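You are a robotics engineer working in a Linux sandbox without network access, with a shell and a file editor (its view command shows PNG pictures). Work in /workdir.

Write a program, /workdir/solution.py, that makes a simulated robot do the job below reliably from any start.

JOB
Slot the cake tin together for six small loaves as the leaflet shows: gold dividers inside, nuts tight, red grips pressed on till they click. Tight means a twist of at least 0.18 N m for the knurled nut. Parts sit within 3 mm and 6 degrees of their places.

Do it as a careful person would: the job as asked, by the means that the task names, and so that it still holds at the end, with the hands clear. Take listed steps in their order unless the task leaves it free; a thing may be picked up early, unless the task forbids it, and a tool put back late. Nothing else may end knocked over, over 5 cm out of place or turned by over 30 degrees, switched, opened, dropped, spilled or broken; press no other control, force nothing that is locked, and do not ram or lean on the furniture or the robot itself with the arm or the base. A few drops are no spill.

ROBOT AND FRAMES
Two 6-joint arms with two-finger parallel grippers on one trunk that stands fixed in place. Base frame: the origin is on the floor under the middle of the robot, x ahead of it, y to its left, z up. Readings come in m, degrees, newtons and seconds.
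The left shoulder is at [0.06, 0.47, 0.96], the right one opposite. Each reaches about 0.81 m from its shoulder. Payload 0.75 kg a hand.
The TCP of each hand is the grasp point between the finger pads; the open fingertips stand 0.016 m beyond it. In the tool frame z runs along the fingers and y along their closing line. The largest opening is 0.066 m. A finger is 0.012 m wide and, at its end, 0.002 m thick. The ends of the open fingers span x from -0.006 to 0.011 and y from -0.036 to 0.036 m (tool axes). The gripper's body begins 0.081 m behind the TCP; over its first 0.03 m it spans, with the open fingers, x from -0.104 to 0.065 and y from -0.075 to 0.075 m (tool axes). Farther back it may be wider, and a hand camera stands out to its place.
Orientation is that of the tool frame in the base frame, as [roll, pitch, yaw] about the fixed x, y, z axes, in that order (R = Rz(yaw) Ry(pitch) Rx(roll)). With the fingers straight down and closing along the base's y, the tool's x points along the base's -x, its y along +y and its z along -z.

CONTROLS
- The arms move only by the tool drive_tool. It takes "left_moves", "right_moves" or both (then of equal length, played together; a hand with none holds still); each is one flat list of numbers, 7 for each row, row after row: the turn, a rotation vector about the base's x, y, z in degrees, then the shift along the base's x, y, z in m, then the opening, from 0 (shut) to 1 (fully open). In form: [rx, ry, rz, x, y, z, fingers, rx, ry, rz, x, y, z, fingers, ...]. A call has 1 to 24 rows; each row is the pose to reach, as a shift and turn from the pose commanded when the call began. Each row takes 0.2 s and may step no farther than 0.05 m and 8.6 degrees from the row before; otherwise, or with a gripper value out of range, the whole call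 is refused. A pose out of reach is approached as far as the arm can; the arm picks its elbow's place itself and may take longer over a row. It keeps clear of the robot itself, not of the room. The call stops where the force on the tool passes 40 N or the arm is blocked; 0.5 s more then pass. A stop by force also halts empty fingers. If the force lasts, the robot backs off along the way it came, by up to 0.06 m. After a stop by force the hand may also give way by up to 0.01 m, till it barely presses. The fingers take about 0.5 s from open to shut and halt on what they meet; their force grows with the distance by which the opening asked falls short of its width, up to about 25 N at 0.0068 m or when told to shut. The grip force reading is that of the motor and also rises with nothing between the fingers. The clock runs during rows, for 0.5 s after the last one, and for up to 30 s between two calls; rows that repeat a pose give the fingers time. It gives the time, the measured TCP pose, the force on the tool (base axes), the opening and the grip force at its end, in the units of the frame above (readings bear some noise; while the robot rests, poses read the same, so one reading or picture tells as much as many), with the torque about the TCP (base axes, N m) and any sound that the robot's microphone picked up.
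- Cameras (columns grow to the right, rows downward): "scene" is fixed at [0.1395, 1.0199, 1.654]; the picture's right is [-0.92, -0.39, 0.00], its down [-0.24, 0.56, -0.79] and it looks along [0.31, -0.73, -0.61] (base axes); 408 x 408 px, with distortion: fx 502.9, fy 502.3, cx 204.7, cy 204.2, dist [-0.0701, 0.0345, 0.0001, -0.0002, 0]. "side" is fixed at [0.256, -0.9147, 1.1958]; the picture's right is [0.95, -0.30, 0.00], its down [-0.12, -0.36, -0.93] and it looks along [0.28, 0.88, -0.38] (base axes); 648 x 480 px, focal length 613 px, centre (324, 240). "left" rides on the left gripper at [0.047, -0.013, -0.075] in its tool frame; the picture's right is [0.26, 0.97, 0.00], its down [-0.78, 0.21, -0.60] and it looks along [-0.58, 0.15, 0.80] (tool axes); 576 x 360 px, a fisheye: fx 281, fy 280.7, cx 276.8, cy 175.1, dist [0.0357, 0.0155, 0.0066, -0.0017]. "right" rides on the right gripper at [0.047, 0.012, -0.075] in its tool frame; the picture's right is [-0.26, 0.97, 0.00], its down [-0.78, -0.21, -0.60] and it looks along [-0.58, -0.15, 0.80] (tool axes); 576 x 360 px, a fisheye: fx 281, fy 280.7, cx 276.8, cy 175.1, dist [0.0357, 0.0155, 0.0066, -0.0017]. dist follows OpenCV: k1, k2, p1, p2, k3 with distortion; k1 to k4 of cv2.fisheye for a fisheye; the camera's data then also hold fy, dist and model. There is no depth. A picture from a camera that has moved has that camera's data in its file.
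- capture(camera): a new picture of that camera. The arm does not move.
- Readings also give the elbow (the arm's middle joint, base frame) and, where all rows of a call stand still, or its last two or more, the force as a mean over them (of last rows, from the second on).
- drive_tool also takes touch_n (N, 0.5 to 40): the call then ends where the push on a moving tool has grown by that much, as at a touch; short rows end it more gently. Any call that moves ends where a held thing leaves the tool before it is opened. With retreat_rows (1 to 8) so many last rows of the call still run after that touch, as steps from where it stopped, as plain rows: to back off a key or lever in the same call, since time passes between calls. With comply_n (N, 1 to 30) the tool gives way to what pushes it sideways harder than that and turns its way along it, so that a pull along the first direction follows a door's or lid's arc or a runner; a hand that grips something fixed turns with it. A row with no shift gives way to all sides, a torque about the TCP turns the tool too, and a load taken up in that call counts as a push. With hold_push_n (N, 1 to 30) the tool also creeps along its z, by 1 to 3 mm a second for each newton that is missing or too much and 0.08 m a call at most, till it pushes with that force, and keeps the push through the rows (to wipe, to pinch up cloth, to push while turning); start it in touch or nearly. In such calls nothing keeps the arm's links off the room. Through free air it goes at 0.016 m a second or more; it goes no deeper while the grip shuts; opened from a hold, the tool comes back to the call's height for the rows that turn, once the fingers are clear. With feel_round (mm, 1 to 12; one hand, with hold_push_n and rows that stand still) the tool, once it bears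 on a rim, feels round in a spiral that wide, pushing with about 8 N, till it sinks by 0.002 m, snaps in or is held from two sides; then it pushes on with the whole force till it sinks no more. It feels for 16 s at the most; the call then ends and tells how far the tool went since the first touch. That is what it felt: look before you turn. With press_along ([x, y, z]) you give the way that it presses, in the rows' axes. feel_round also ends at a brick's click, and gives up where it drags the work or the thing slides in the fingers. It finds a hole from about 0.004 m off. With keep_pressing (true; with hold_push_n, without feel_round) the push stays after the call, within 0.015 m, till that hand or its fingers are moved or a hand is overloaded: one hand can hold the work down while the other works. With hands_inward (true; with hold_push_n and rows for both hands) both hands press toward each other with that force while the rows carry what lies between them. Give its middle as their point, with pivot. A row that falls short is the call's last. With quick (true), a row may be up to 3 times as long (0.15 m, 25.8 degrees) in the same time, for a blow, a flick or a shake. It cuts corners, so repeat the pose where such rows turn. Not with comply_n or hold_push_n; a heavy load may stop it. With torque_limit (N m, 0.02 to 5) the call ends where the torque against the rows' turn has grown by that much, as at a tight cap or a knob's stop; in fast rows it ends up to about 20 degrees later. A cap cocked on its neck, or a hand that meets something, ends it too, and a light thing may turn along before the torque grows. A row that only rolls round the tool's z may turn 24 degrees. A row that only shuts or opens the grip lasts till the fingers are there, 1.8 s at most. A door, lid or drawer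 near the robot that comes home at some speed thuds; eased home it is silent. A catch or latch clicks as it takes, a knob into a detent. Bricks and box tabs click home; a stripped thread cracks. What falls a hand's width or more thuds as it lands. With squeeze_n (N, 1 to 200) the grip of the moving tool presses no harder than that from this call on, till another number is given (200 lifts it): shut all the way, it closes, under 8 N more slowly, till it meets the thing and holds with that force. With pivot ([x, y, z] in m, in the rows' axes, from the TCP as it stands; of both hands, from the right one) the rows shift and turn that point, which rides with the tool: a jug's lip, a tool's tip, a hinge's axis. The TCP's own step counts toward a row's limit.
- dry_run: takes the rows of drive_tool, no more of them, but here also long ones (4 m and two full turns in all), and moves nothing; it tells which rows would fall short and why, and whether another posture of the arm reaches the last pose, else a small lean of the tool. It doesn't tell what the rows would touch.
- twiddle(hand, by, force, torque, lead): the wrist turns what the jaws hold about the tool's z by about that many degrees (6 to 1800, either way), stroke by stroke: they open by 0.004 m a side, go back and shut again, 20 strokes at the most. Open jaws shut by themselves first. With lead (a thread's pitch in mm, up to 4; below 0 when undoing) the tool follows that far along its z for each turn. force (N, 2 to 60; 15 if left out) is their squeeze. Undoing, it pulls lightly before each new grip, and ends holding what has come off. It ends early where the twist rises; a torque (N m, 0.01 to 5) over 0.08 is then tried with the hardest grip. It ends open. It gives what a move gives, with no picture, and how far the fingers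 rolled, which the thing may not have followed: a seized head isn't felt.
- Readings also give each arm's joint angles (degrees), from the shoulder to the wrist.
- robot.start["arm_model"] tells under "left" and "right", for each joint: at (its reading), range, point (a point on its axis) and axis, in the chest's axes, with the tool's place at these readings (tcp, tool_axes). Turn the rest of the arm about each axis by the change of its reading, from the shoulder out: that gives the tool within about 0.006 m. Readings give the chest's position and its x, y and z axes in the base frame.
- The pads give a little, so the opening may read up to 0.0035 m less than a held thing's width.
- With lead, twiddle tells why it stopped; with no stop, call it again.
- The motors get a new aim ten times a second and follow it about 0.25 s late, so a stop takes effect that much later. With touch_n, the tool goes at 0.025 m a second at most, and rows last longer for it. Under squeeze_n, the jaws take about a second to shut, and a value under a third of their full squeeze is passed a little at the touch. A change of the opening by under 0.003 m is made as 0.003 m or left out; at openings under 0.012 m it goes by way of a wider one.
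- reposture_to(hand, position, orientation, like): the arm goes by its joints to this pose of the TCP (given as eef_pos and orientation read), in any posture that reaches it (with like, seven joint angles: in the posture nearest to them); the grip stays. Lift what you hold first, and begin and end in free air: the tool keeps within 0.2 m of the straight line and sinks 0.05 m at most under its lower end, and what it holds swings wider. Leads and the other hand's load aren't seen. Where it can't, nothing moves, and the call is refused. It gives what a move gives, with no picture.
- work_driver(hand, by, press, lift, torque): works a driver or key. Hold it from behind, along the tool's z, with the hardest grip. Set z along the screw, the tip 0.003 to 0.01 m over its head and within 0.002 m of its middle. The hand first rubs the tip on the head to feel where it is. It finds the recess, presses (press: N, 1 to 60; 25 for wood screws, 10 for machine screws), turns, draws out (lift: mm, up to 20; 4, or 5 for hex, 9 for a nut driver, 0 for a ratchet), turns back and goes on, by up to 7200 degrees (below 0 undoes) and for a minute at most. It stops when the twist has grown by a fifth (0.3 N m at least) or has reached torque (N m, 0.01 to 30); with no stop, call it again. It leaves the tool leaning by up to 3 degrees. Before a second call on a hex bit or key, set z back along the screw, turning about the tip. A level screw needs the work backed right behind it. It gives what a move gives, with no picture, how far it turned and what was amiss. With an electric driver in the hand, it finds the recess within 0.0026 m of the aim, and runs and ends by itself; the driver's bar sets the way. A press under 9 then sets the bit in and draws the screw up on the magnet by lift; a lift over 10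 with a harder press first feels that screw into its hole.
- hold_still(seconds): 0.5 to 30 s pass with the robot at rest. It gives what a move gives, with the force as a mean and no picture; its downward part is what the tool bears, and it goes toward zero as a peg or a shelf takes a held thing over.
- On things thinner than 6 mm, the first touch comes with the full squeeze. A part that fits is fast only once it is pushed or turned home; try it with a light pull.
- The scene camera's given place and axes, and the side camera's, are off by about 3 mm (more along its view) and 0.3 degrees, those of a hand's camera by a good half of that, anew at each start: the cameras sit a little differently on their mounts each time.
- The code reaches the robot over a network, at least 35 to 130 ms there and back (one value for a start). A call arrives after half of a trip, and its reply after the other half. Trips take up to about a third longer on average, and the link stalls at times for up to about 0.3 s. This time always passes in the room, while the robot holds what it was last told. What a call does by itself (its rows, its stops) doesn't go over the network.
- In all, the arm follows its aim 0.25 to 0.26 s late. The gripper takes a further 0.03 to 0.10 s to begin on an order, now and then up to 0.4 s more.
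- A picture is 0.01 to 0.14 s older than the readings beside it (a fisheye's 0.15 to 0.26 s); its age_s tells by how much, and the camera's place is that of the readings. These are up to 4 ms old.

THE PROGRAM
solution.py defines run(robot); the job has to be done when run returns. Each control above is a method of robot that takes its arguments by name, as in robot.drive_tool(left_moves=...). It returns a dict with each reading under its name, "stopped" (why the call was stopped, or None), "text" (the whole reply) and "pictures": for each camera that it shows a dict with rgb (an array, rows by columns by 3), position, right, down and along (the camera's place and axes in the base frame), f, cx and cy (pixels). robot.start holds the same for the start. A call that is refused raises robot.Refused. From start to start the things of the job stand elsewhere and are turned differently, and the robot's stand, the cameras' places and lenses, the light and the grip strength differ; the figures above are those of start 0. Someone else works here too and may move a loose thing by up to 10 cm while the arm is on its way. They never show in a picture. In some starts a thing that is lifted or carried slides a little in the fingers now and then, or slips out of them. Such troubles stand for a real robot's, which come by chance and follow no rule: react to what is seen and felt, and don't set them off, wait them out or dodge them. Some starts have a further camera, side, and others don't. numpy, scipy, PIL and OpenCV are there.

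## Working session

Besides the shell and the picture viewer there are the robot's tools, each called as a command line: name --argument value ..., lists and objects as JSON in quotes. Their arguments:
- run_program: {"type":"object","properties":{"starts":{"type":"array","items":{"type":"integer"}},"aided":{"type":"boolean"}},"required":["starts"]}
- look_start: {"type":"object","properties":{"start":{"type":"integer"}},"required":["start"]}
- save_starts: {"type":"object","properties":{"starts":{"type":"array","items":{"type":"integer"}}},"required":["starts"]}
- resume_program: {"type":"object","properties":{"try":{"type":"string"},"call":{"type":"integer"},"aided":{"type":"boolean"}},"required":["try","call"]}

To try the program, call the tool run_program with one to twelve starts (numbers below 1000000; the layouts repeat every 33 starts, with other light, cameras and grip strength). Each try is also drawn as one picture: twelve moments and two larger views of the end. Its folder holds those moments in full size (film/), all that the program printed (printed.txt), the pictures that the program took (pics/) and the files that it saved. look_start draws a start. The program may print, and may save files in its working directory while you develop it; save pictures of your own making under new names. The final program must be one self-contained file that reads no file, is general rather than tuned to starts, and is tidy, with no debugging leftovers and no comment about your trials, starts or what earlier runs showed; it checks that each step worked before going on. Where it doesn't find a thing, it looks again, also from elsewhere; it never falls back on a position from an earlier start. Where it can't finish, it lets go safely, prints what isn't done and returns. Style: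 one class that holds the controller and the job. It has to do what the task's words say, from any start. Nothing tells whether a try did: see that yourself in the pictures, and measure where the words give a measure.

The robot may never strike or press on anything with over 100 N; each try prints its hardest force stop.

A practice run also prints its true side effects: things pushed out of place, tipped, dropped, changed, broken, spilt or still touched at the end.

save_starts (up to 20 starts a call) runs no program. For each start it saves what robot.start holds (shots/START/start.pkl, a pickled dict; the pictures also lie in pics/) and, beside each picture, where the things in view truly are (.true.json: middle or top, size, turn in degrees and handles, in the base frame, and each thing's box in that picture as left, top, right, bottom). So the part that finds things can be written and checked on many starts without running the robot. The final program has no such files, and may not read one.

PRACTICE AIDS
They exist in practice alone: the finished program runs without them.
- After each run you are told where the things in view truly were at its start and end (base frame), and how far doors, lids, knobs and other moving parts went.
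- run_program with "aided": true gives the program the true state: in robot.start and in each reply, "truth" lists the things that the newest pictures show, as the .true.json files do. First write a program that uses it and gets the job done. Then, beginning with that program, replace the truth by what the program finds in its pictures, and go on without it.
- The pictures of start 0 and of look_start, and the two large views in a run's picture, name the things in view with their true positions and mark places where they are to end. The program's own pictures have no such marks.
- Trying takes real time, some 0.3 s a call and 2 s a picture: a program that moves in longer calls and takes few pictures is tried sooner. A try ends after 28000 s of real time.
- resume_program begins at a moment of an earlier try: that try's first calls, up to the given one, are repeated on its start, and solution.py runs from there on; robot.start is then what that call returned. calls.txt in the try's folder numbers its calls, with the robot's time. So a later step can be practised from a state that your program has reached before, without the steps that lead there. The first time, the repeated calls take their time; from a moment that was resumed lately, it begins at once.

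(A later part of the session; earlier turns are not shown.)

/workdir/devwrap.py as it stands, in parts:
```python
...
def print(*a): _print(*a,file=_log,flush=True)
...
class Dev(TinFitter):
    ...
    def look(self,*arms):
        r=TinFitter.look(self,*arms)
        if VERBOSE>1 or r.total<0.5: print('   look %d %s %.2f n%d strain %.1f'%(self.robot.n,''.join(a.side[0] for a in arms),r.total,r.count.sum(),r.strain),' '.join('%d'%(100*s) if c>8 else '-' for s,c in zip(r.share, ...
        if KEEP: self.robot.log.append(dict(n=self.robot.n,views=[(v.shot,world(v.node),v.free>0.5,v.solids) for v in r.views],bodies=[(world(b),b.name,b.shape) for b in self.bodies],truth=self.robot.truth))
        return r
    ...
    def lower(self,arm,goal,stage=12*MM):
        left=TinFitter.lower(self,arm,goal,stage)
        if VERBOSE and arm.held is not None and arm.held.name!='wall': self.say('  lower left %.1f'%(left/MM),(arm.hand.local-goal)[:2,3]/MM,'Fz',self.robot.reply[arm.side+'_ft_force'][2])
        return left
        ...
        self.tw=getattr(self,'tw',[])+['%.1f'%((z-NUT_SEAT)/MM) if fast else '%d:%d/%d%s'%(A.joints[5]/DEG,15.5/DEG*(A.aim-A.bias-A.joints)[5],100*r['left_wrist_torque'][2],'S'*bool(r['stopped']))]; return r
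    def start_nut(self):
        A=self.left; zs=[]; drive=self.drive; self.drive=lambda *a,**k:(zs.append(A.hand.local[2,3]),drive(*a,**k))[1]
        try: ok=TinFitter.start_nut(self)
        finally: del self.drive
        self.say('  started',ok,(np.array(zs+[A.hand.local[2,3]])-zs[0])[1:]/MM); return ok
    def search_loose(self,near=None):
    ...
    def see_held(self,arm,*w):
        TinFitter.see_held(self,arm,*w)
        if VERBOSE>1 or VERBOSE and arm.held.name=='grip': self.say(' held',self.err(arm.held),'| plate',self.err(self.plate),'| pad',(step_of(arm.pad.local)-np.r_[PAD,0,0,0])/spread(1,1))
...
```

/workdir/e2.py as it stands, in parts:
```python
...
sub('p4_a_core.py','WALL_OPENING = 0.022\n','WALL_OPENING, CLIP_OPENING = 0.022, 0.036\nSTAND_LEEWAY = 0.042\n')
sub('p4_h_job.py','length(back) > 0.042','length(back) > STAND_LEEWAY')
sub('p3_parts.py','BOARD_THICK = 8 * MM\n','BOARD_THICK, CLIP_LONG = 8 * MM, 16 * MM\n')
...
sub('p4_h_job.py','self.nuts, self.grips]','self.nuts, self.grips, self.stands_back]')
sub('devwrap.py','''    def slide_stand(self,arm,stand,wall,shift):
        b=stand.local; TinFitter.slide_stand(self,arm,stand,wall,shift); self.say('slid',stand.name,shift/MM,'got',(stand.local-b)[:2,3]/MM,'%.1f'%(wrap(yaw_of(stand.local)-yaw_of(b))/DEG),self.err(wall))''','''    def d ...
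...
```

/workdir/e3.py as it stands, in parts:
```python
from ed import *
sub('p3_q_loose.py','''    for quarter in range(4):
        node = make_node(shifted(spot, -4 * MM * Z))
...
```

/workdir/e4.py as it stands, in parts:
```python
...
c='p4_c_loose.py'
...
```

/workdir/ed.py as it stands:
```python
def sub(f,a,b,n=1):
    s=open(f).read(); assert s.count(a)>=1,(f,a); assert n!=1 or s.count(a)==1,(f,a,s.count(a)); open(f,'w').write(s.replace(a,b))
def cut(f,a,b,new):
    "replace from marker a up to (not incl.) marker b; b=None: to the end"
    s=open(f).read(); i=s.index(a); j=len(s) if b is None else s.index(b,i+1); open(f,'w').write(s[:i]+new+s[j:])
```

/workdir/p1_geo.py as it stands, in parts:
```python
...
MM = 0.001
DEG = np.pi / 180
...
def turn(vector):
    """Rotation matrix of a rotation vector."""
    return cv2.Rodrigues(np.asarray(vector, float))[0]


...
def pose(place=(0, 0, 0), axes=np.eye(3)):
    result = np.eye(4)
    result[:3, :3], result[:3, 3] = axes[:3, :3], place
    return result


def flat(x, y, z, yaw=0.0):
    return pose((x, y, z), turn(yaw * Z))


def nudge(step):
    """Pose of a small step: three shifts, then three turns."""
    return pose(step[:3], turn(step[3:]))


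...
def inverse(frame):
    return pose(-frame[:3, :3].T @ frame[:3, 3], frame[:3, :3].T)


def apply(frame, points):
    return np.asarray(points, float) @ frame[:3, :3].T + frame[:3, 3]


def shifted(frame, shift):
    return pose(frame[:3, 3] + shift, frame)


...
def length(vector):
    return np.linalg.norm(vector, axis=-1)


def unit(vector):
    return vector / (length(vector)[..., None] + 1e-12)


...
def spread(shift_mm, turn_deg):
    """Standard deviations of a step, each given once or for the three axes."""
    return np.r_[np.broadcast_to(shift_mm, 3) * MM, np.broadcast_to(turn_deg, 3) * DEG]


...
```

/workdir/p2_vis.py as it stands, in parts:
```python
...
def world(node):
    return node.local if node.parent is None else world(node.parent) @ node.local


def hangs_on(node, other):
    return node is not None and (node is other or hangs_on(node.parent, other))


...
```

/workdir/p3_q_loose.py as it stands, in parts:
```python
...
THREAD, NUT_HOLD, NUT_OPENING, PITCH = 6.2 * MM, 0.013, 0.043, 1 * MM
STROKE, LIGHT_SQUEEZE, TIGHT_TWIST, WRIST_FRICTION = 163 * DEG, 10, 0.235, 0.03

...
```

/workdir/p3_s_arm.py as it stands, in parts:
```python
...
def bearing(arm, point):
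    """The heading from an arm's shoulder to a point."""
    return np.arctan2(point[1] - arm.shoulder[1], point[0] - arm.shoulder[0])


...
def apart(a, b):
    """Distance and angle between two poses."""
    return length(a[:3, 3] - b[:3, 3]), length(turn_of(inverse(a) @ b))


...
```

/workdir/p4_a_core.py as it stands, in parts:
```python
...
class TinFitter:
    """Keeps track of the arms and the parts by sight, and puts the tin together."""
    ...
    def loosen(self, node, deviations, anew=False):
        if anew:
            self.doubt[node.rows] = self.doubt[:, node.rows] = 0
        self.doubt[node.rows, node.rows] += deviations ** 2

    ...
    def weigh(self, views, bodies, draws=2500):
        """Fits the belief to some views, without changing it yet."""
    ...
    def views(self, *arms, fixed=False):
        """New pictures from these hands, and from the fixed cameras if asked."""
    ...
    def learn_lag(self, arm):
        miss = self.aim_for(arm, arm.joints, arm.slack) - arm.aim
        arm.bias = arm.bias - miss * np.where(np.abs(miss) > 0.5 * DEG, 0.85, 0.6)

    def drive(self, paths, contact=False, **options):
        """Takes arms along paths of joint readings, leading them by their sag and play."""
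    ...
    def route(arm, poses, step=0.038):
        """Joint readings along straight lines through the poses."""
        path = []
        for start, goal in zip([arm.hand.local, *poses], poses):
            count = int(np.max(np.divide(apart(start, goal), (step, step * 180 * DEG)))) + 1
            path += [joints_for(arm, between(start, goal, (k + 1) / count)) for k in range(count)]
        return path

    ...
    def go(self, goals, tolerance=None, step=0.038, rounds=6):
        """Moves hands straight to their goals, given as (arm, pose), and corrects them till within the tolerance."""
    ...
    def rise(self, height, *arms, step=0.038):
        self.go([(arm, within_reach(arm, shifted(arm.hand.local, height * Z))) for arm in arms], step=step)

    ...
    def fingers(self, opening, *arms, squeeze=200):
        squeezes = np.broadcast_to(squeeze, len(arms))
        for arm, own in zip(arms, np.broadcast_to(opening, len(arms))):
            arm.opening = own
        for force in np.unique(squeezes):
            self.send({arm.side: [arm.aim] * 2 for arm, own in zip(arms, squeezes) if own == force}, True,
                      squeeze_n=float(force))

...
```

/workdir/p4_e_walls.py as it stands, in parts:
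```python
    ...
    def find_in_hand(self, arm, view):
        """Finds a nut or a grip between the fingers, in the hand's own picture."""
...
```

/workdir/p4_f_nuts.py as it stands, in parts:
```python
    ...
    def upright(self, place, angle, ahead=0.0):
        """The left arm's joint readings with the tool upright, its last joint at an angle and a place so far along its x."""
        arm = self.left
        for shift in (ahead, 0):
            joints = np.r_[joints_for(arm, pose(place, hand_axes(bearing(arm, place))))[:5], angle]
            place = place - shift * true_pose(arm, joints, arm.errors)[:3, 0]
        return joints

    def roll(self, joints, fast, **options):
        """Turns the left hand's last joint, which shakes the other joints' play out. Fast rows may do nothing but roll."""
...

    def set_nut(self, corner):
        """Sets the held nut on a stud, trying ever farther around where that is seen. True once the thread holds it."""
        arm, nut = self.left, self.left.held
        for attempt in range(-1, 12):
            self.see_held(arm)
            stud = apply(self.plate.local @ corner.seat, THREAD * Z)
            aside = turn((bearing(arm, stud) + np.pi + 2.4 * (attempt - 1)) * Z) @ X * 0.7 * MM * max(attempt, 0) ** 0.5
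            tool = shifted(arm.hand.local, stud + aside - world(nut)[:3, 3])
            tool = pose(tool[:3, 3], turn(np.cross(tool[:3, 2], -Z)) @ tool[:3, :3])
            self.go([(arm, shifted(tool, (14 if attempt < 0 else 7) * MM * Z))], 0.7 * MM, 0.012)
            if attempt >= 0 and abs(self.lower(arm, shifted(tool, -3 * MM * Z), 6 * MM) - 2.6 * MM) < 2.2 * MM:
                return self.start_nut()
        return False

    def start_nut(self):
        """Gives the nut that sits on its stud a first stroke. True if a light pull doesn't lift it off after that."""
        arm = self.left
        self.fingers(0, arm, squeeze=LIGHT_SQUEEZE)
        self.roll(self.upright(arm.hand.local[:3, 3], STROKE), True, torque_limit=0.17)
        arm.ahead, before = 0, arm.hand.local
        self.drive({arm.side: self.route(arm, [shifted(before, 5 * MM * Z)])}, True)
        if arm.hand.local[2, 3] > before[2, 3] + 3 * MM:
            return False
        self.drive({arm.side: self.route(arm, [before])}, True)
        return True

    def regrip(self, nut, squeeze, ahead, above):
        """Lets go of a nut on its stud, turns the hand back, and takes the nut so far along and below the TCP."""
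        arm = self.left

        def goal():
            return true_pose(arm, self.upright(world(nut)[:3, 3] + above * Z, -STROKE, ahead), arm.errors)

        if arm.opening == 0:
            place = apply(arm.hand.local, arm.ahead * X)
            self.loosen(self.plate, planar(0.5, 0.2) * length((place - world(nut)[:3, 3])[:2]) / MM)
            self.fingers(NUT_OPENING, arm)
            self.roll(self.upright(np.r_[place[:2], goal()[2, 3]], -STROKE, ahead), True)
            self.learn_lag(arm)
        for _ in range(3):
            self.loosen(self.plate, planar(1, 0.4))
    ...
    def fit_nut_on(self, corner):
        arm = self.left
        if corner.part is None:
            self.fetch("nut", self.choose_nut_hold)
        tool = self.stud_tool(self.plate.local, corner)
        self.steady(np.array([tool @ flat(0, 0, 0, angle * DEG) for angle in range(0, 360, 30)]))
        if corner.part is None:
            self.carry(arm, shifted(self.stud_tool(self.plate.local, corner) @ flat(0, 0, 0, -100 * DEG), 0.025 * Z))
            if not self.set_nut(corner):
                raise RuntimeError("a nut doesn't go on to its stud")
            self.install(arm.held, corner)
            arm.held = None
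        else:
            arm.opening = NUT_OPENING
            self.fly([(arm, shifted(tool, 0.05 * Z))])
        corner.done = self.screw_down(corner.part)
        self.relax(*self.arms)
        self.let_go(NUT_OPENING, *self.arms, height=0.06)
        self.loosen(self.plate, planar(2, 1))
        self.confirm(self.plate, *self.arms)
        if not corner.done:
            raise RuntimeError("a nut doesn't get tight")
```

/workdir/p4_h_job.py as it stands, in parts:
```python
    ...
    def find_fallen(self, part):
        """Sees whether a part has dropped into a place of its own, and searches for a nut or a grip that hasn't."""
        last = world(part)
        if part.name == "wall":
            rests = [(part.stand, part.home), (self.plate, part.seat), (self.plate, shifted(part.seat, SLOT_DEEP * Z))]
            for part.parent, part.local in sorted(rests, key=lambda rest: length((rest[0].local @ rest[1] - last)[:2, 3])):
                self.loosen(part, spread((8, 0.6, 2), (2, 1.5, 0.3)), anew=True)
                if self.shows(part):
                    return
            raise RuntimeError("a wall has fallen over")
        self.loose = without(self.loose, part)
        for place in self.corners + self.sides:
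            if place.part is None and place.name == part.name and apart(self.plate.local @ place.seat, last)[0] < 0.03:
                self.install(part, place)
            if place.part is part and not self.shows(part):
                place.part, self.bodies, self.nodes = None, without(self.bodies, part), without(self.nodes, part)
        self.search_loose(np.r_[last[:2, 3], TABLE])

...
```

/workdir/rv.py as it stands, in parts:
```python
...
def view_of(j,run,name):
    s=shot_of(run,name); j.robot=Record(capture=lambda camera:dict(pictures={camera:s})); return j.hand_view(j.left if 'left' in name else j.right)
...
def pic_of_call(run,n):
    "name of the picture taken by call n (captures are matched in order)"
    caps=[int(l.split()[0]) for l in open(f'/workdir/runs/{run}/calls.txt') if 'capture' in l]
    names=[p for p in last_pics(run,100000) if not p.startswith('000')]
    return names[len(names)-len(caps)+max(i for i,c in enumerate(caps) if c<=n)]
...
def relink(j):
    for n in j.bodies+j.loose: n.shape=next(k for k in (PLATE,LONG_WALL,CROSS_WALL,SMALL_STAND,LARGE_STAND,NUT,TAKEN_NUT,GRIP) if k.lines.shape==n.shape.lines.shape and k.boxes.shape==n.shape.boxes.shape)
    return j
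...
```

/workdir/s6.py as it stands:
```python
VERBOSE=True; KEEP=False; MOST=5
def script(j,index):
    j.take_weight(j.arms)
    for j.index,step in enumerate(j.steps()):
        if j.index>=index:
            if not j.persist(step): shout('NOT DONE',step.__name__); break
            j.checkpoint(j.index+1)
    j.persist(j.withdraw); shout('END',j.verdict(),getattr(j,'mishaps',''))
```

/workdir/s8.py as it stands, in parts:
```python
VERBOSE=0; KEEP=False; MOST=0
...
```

View /workdir/v/a.png

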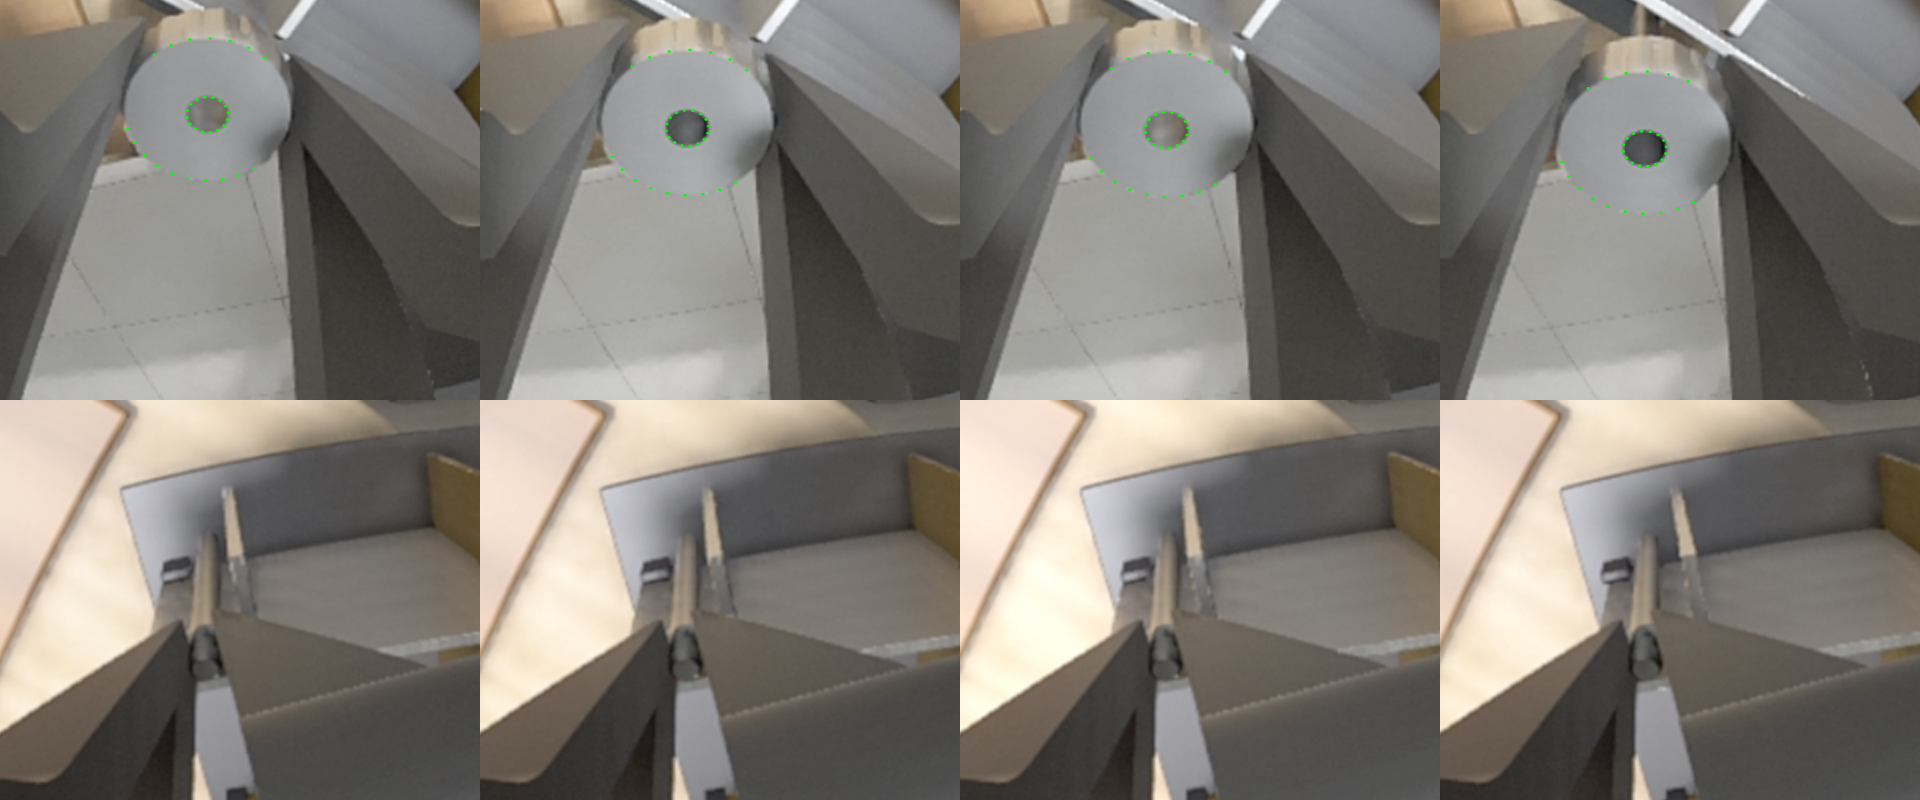

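```bash
cd /workdir && python - <<'EOF'
from ed import *
cut('p4_f_nuts.py','    def set_nut(self, corner):','    def regrip(self','''    def set_nut(self, corner):
        """Sets the held nut on a stud, trying ever farther around where that is seen. True once the thread holds it."""
        arm, nut = self.left, self.left.held
        for attempt in range(-1, 9):
            self.see_held(arm)
            if apply(inverse(arm.hand.local), world(nut)[:3, 3])[2] < NUT_HOLD - 9 * MM:
                break
            stud = apply(self.plate.local @ corner.seat, THREAD * Z)
            aside = turn((bearing(arm, stud) + np.pi + 2.4 * (attempt - 1)) * Z) @ X * 0.7 * MM * max(attempt, 0) ** 0.5
            tool = shifted(arm.hand.local, stud + aside - world(nut)[:3, 3])
            tool = pose(tool[:3, 3], turn(np.cross(tool[:3, 2], -Z)) @ tool[:3, :3])
            self.go([(arm, shifted(tool, (14 if attempt < 0 else 8) * MM * Z))], 0.7 * MM, 0.012)
            if attempt >= 0:
                if self.lower(arm, shifted(tool, -3 * MM * Z), 5 * MM) < 6.5 * MM and self.start_nut(corner):
                    return True
                self.take_nut_off()
        return False

    def start_nut(self, corner):
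        """Gives the nut that sits on its stud a first stroke. True if it stays there under a light pull."""
        arm = self.left
        self.fingers(0, arm, squeeze=LIGHT_SQUEEZE)
        self.roll(self.upright(arm.hand.local[:3, 3], STROKE), True, torque_limit=0.17)
        arm.ahead, before = 0, arm.hand.local
        self.drive({arm.side: self.route(arm, [shifted(before, 5 * MM * Z)])}, True)
        risen, gap = arm.hand.local[2, 3] - before[2, 3], self.gap_to_stud(corner)
        self.drive({arm.side: self.route(arm, [before])}, True)
        return gap < (5 if risen < 1.5 * MM else 3) * MM

    def gap_to_stud(self, corner):
        """How far the held nut is seen, across the line of sight, from the beginning of a stud's thread."""
        arm = self.left
        view = self.views(arm)[0]
        self.find_in_hand(arm, view)
        doubt = self.doubt.copy()
        # A pull on a nut that holds may lift the tin's corner.
        self.loosen(self.plate, spread(2, 0.5))
        result = self.weigh([view], [body for body in self.bodies if hangs_on(body, self.plate)])
        plate, self.doubt = self.plate.local @ nudge((result.gain @ result.state)[self.plate.rows]), doubt
        place = world(arm.held)[:3, 3]
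        return length(np.cross(apply(plate @ corner.seat, THREAD * Z) - place, unit(place - world(view.node)[:3, 3])))

    def take_nut_off(self):
        """Turns the held nut back beyond where it was set on, so that the thread can't hold it, and lifts it."""
        arm = self.left
        self.roll(self.upright(arm.hand.local[:3, 3], -STROKE), True)
        self.rise(9 * MM, arm)
        self.fingers(0, arm)
        self.roll(self.upright(arm.hand.local[:3, 3], FIRST_ROLL), True)
        self.learn_lag(arm)

''')
sub('p4_f_nuts.py','flat(0, 0, 0, -100 * DEG), 0.025','flat(0, 0, 0, FIRST_ROLL), 0.025')
sub('p3_q_loose.py','STROKE, LIGHT_SQUEEZE, TIGHT_TWIST, WRIST_FRICTION = 163 * DEG, 10, 0.235, 0.03','STROKE, FIRST_ROLL = 163 * DEG, -100 * DEG\nLIGHT_SQUEEZE, TIGHT_TWIST, WRIST_FRICTION = 10, 0.235, 0.03')
sub('p4_h_job.py','apart(self.plate.local @ place.seat, last)[0] < 0.03:','length((self.plate.local @ place.seat - last)[:2, 3]) < 0.03:')
sub('devwrap.py','def start_nut(self):','def gap_to_stud(self,c):\n        g=TinFitter.gap_to_stud(self,c); N=min((t for t in self.robot.truth if "nut" in t["name"]),key=lambda t:length(t["centre"]-self.left.hand.local[:3,3]),default=None); self.gp="gap %.1f n%s"%(g/MM,N and round(N["centre"][2]*1000)); return g\n    def start_nut(self,c):')
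sub('devwrap.py','ok=TinFitter.start_nut(self)','ok=TinFitter.start_nut(self,c)')
sub('devwrap.py',"[1:]/MM); return ok","[1:]/MM,self.gp); return ok")
sub('devwrap.py',"if VERBOSE>1 or r.total<0.5: print(","self.bad=(getattr(self,'bad',0)+1)*(r.total<0.5)\n        if VERBOSE>1 or 0<self.bad<3: print(")
EOF
cat > t21.py <<'EOF'
from rv import *
np.set_printoptions(precision=1,suppress=True,linewidth=200)
run=sys.argv[1]
def load(f):
    _,state,n=pickle.load(open(f,'rb')); j=TinFitter.__new__(TinFitter); j.__dict__.update(state); return relink(j),n
for f in sorted(glob.glob(f'runs/{run}/[ab]_*.pkl'),key=lambda f:int(f.split('_')[-1][:-4])):
    j,n=load(f); V=[view_of(j,run,pic_of_call(run,n+1))]; j.views=lambda *a,**k:V
    nut=j.left.held; c=min(j.corners,key=lambda c:length((j.plate.local@c.seat-world(nut))[:3,3]))
    print(os.path.basename(f)[0],'%.1f'%(j.gap_to_stud(c)/MM),end=' ')
EOF
python t21.py 052_start43; grep "checkpoint" runs/051_start47/log.txt | sed -n 6,10p
```

```text
b 0.5 a 3.1 b 1.1 a 1.0 b 1.7 a 5.8 b 0.7 a 3.1 b 8.2 a 11.3 b 6.6 a 10.2 b 11.2 a 15.1 b 18.4 a 20.2 b 10.5 a 9.3 == checkpoint 6 call 377 t=475
== checkpoint 6 call 474 t=638
== checkpoint 6 call 585 t=833
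== checkpoint 6 call 727 t=1062
== checkpoint 6 call 1003 t=1517
```

```bash
cd /workdir && ls && cat mk.sh && wc -l p*.py devwrap.py s6.py && cat p4_f_nuts.py
```

```text
an1.py
an2.py
an3.py
bak7
bak8
base0.py
bundle0.pkl
data.py
dev.py
devwrap.py
e1.py
e2.py
e3.py
e4.py
ed.py
exp.py
exp_fric.py
faults
fit_finger.py
kin.py
lg.sh
lp.py
m1.py
m2.py
mk.sh
mock.py
mont.py
o1.txt
o2.txt
p1_geo.py
p2_vis.py
p2_w_sweep.py
p3_parts.py
p3_q_loose.py
p3_r_hand.py
p3_s_arm.py
p4_a_core.py
p4_b_survey.py
p4_c_loose.py
p4_d_tin.py
p4_e_walls.py
p4_f_nuts.py
p4_g_grips.py
p4_h_job.py
p5_run.py
pc.py
pics
pk.py
plot.py
replay.py
runs
rv.py
s1.py
s2.py
s3.py
s4.py
s5.py
s6.py
s7.py
s8.py
shots
sim.py
simall.sh
solution.py
start0
t.py
t10.py
t11.py
t12.py
t13.py
t14.py
t15.py
t16.py
t17.py
t18.py
t19.py
t2.py
t20.py
t21.py
t3.py
t4.py
t5.py
t6.py
t7.py
t8.py
t9.py
truthutil.py
v
x1.py
x2.py
x3.py
x4.py
x5.py
xc.py
#!/bin/bash
# mk.sh script.py -> dev solution ; mk.sh -> final solution
cd /workdir
if [ -n "$1" ]; then cat p[1-4]_*.py devwrap.py $1 > solution.py; else cat p[1-5]_*.py > solution.py; fi
python -m pyflakes solution.py 2>/dev/null | head; python -c "import ast;ast.parse(open('/workdir/solution.py').read())"; wc -l solution.py
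   108 p1_geo.py
   381 p2_vis.py
    67 p2_w_sweep.py
   111 p3_parts.py
   178 p3_q_loose.py
    83 p3_r_hand.py
   162 p3_s_arm.py
   426 p4_a_core.py
   174 p4_b_survey.py
   152 p4_c_loose.py
   161 p4_d_tin.py
   262 p4_e_walls.py
   200 p4_f_nuts.py
    86 p4_g_grips.py
   156 p4_h_job.py
     4 p5_run.py
    12 pc.py
     9 pk.py
    22 plot.py
   151 devwrap.py
     8 s6.py
  2913 total

    # ---- nuts

    def stud_tool(self, frame, corner, above=0.0):
        """The upright tool pose that holds a nut so far above the beginning of a stud's thread."""
        place = apply(frame @ corner.seat, (THREAD + above + NUT_HOLD) * Z)
        return pose(place, hand_axes(bearing(self.left, place)))

    def stud_strain(self, frame, corner):
        """How awkward it is to work at a stud; beyond the table's edge, a push on it would tip the tin."""
        tool = self.stud_tool(frame, corner, 0.015)
        return max(effort(self.left, tool), 1 + (self.front - 0.06 - tool[0, 3]) / 0.04)

    def choose_nut_hold(self, nut):
        holds = [hold for hold in self.part_holds(nut, (0,)) if nut.flat and hold.raised < MM]
        for hold in holds:
            hold.tool = pose(world(nut)[:3, 3] + (NUT_HOLD - 2 * MM) * Z - MM * hold.tool[:3, 0], hold.tool)
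        return min(holds, key=lambda hold: hold.cost, default=None)

    def steady(self, tools):
        """Has the right hand hold the tin by a corner, well clear of these poses of the left hand."""
        arm = self.right
        for _ in range(3):
            start, choices = self.plate.local, []
            for track in self.corner_tracks(arm, [start, start]):
                gap = min(hands_gap(shifted(track.tools[0], rise * Z), tools).min() for rise in (0, 0.06))
                if gap > 0.012:
                    choices.append((track.cost - 4 * apart(track.tools[0], tools[0])[0] + 0.01 / gap, track))
            if not choices:
                break
            track = min(choices, key=lambda choice: choice[0])[1]
            # So light a squeeze would slip before it could undo a nut.
            track.squeeze = 8 if track.width > NUT_RADIUS else track.squeeze
            if self.pinch_corners([(arm, track)]):
                return
        raise RuntimeError("can't hold the tin still")

    def upright(self, place, angle, ahead=0.0):
        """The left arm's joint readings with the tool upright, its last joint at an angle and a place so far along its x."""
        arm = self.left
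        for shift in (ahead, 0):
            joints = np.r_[joints_for(arm, pose(place, hand_axes(bearing(arm, place))))[:5], angle]
            place = place - shift * true_pose(arm, joints, arm.errors)[:3, 0]
        return joints

    def roll(self, joints, fast, **options):
        """Turns the left hand's last joint, which shakes the other joints' play out. Fast rows may do nothing but roll."""
        arm = self.left
        last = self.aim_for(arm, joints, 0)
        count = int(abs(last - arm.aim)[5] / ((23 if fast else 7) * DEG)) + 2
        aims = np.linspace(np.r_[last[:5], arm.aim[5]], last, count) if fast else np.linspace(arm.aim, last, count)[1:]
        reply = self.send({arm.side: [*aims, last]}, True, **options)
        arm.slack[:5] = 0
        return reply

    def set_nut(self, corner):
        """Sets the held nut on a stud, trying ever farther around where that is seen. True once the thread holds it."""
        arm, nut = self.left, self.left.held
        for attempt in range(-1, 9):
            self.see_held(arm)
            if apply(inverse(arm.hand.local), world(nut)[:3, 3])[2] < NUT_HOLD - 9 * MM:
                break
            stud = apply(self.plate.local @ corner.seat, THREAD * Z)
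            aside = turn((bearing(arm, stud) + np.pi + 2.4 * (attempt - 1)) * Z) @ X * 0.7 * MM * max(attempt, 0) ** 0.5
            tool = shifted(arm.hand.local, stud + aside - world(nut)[:3, 3])
            tool = pose(tool[:3, 3], turn(np.cross(tool[:3, 2], -Z)) @ tool[:3, :3])
            self.go([(arm, shifted(tool, (14 if attempt < 0 else 8) * MM * Z))], 0.7 * MM, 0.012)
            if attempt >= 0:
                if self.lower(arm, shifted(tool, -3 * MM * Z), 5 * MM) < 6.5 * MM and self.start_nut(corner):
                    return True
                self.take_nut_off()
        return False

    def start_nut(self, corner):
        """Gives the nut that sits on its stud a first stroke. True if it stays there under a light pull."""
        arm = self.left
        self.fingers(0, arm, squeeze=LIGHT_SQUEEZE)
        self.roll(self.upright(arm.hand.local[:3, 3], STROKE), True, torque_limit=0.17)
        arm.ahead, before = 0, arm.hand.local
        self.drive({arm.side: self.route(arm, [shifted(before, 5 * MM * Z)])}, True)
        risen, gap = arm.hand.local[2, 3] - before[2, 3], self.gap_to_stud(corner)
        self.drive({arm.side: self.route(arm, [before])}, True)
        return gap < (5 if risen < 1.5 * MM else 3) * MM

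    def gap_to_stud(self, corner):
        """How far the held nut is seen, across the line of sight, from the beginning of a stud's thread."""
        arm = self.left
        view = self.views(arm)[0]
        self.find_in_hand(arm, view)
        doubt = self.doubt.copy()
        # A pull on a nut that holds may lift the tin's corner.
        self.loosen(self.plate, spread(2, 0.5))
        result = self.weigh([view], [body for body in self.bodies if hangs_on(body, self.plate)])
        plate, self.doubt = self.plate.local @ nudge((result.gain @ result.state)[self.plate.rows]), doubt
        place = world(arm.held)[:3, 3]
        return length(np.cross(apply(plate @ corner.seat, THREAD * Z) - place, unit(place - world(view.node)[:3, 3])))

    def take_nut_off(self):
        """Turns the held nut back beyond where it was set on, so that the thread can't hold it, and lifts it."""
        arm = self.left
        self.roll(self.upright(arm.hand.local[:3, 3], -STROKE), True)
        self.rise(9 * MM, arm)
        self.fingers(0, arm)
        self.roll(self.upright(arm.hand.local[:3, 3], FIRST_ROLL), True)
        self.learn_lag(arm)

    def regrip(self, nut, squeeze, ahead, above):
        """Lets go of a nut on its stud, turns the hand back, and takes the nut so far along and below the TCP."""
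        arm = self.left

        def goal():
            return true_pose(arm, self.upright(world(nut)[:3, 3] + above * Z, -STROKE, ahead), arm.errors)

        if arm.opening == 0:
            place = apply(arm.hand.local, arm.ahead * X)
            self.loosen(self.plate, planar(0.5, 0.2) * length((place - world(nut)[:3, 3])[:2]) / MM)
            self.fingers(NUT_OPENING, arm)
            self.roll(self.upright(np.r_[place[:2], goal()[2, 3]], -STROKE, ahead), True)
            self.learn_lag(arm)
        for _ in range(3):
            self.loosen(self.plate, planar(1, 0.4))
            self.loosen(nut, spread((0, 0, 0.5), 0))
            self.confirm(self.plate, arm)
            miss = np.abs(goal() - arm.hand.local)[:3, 3]
            if miss.max() > 7 * MM:
                arm.opening = NUT_OPENING
                self.rise(max(0, 0.03 + (goal() - arm.hand.local)[2, 3]), arm)
                self.fly([(arm, shifted(goal(), 0.03 * Z))])
                self.confirm(self.plate, arm)
                self.close_on([(arm, goal())], 2 * NUT_RADIUS, squeeze)
            else:
                if np.any(miss > MM * np.array([1.5, 1.5, 2])):
                    self.go([(arm, goal())], 1.2 * MM, rounds=3)
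                self.fingers(0, arm, squeeze=squeeze)
            if abs(arm.gap - 0.025) < 4 * MM:
                arm.ahead = ahead
                return
            self.let_go(NUT_OPENING, arm)
            self.loosen(self.plate, planar(4, 2))
        self.fallen.append(nut)
        raise RuntimeError("can't get hold of a nut on its stud")

    def screw(self, nut, angle, fast=False, **options):
        """Turns the nut in the left hand about its stud, till the last joint is at an angle."""
        arm, before = self.left, self.left.joints[5]
        reply = self.roll(self.upright(arm.axis, angle, arm.ahead * (not fast)), fast, **options)
        height = nut.local[2, 3] - (arm.joints[5] - before) / (2 * np.pi) * PITCH
        nut.local = pose((*nut.local[:2, 3], max(NUT_SEAT, height)))
        return reply

    def tighten(self, nut):
        """One slow stroke with the hardest grip, in small steps once the nut bites. Returns the twist that it has borne."""
        arm, last, most, free = self.left, 0, 0, False
        self.regrip(nut, 200, 2.2 * MM, NUT_HOLD)
        arm.axis = apply(arm.hand.local, arm.ahead * X)
        while most < TIGHT_TWIST and last > most - 0.08 and arm.aim[5] < STROKE - 3 * DEG:
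            step = 84 if free else np.interp(last, (0.1, 0.2), (6.5, 2.5))
            reply = self.screw(nut, min(STROKE, (arm.aim - arm.bias)[5] + step * DEG), **{"torque_limit": 0.07} if free else {})
            twist = 0 if reply["stopped"] else reply["left_wrist_torque"][2] - WRIST_FRICTION
            last, most, free = twist, max(most, min(last + 0.02, twist)), twist < 0.06 and not reply["stopped"]
            if arm.gap < 0.021 or length((apply(arm.hand.local, arm.ahead * X) - arm.axis)[:2]) > 5 * MM:
                break
        return most

    def screw_down(self, nut):
        """Runs the nut down and tightens it. True once it sits on the walls and has borne the twist."""
        arm, twists = self.left, []
        for _ in range(16):
            if nut.local[2, 3] > NUT_SEAT + 2 * MM:
                self.regrip(nut, LIGHT_SQUEEZE, 0.7 * MM, NUT_HOLD + MM)
                arm.axis = world(nut)[:3, 3] + (NUT_HOLD + MM) * Z
                self.screw(nut, STROKE, True, torque_limit=0.17)
            else:
                twists.append(self.tighten(nut))
                if max(twists) > TIGHT_TWIST or sum(twist > 0.85 * TIGHT_TWIST for twist in twists) > 2:
                    return True
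        return False

    def fit_nut_on(self, corner):
        arm = self.left
        if corner.part is None:
            self.fetch("nut", self.choose_nut_hold)
        tool = self.stud_tool(self.plate.local, corner)
        self.steady(np.array([tool @ flat(0, 0, 0, angle * DEG) for angle in range(0, 360, 30)]))
        if corner.part is None:
            self.carry(arm, shifted(self.stud_tool(self.plate.local, corner) @ flat(0, 0, 0, FIRST_ROLL), 0.025 * Z))
            if not self.set_nut(corner):
                raise RuntimeError("a nut doesn't go on to its stud")
            self.install(arm.held, corner)
            arm.held = None
        else:
            arm.opening = NUT_OPENING
            self.fly([(arm, shifted(tool, 0.05 * Z))])
        corner.done = self.screw_down(corner.part)
        self.relax(*self.arms)
        self.let_go(NUT_OPENING, *self.arms, height=0.06)
        self.loosen(self.plate, planar(2, 1))
        self.confirm(self.plate, *self.arms)
        if not corner.done:
            raise RuntimeError("a nut doesn't get tight")
```

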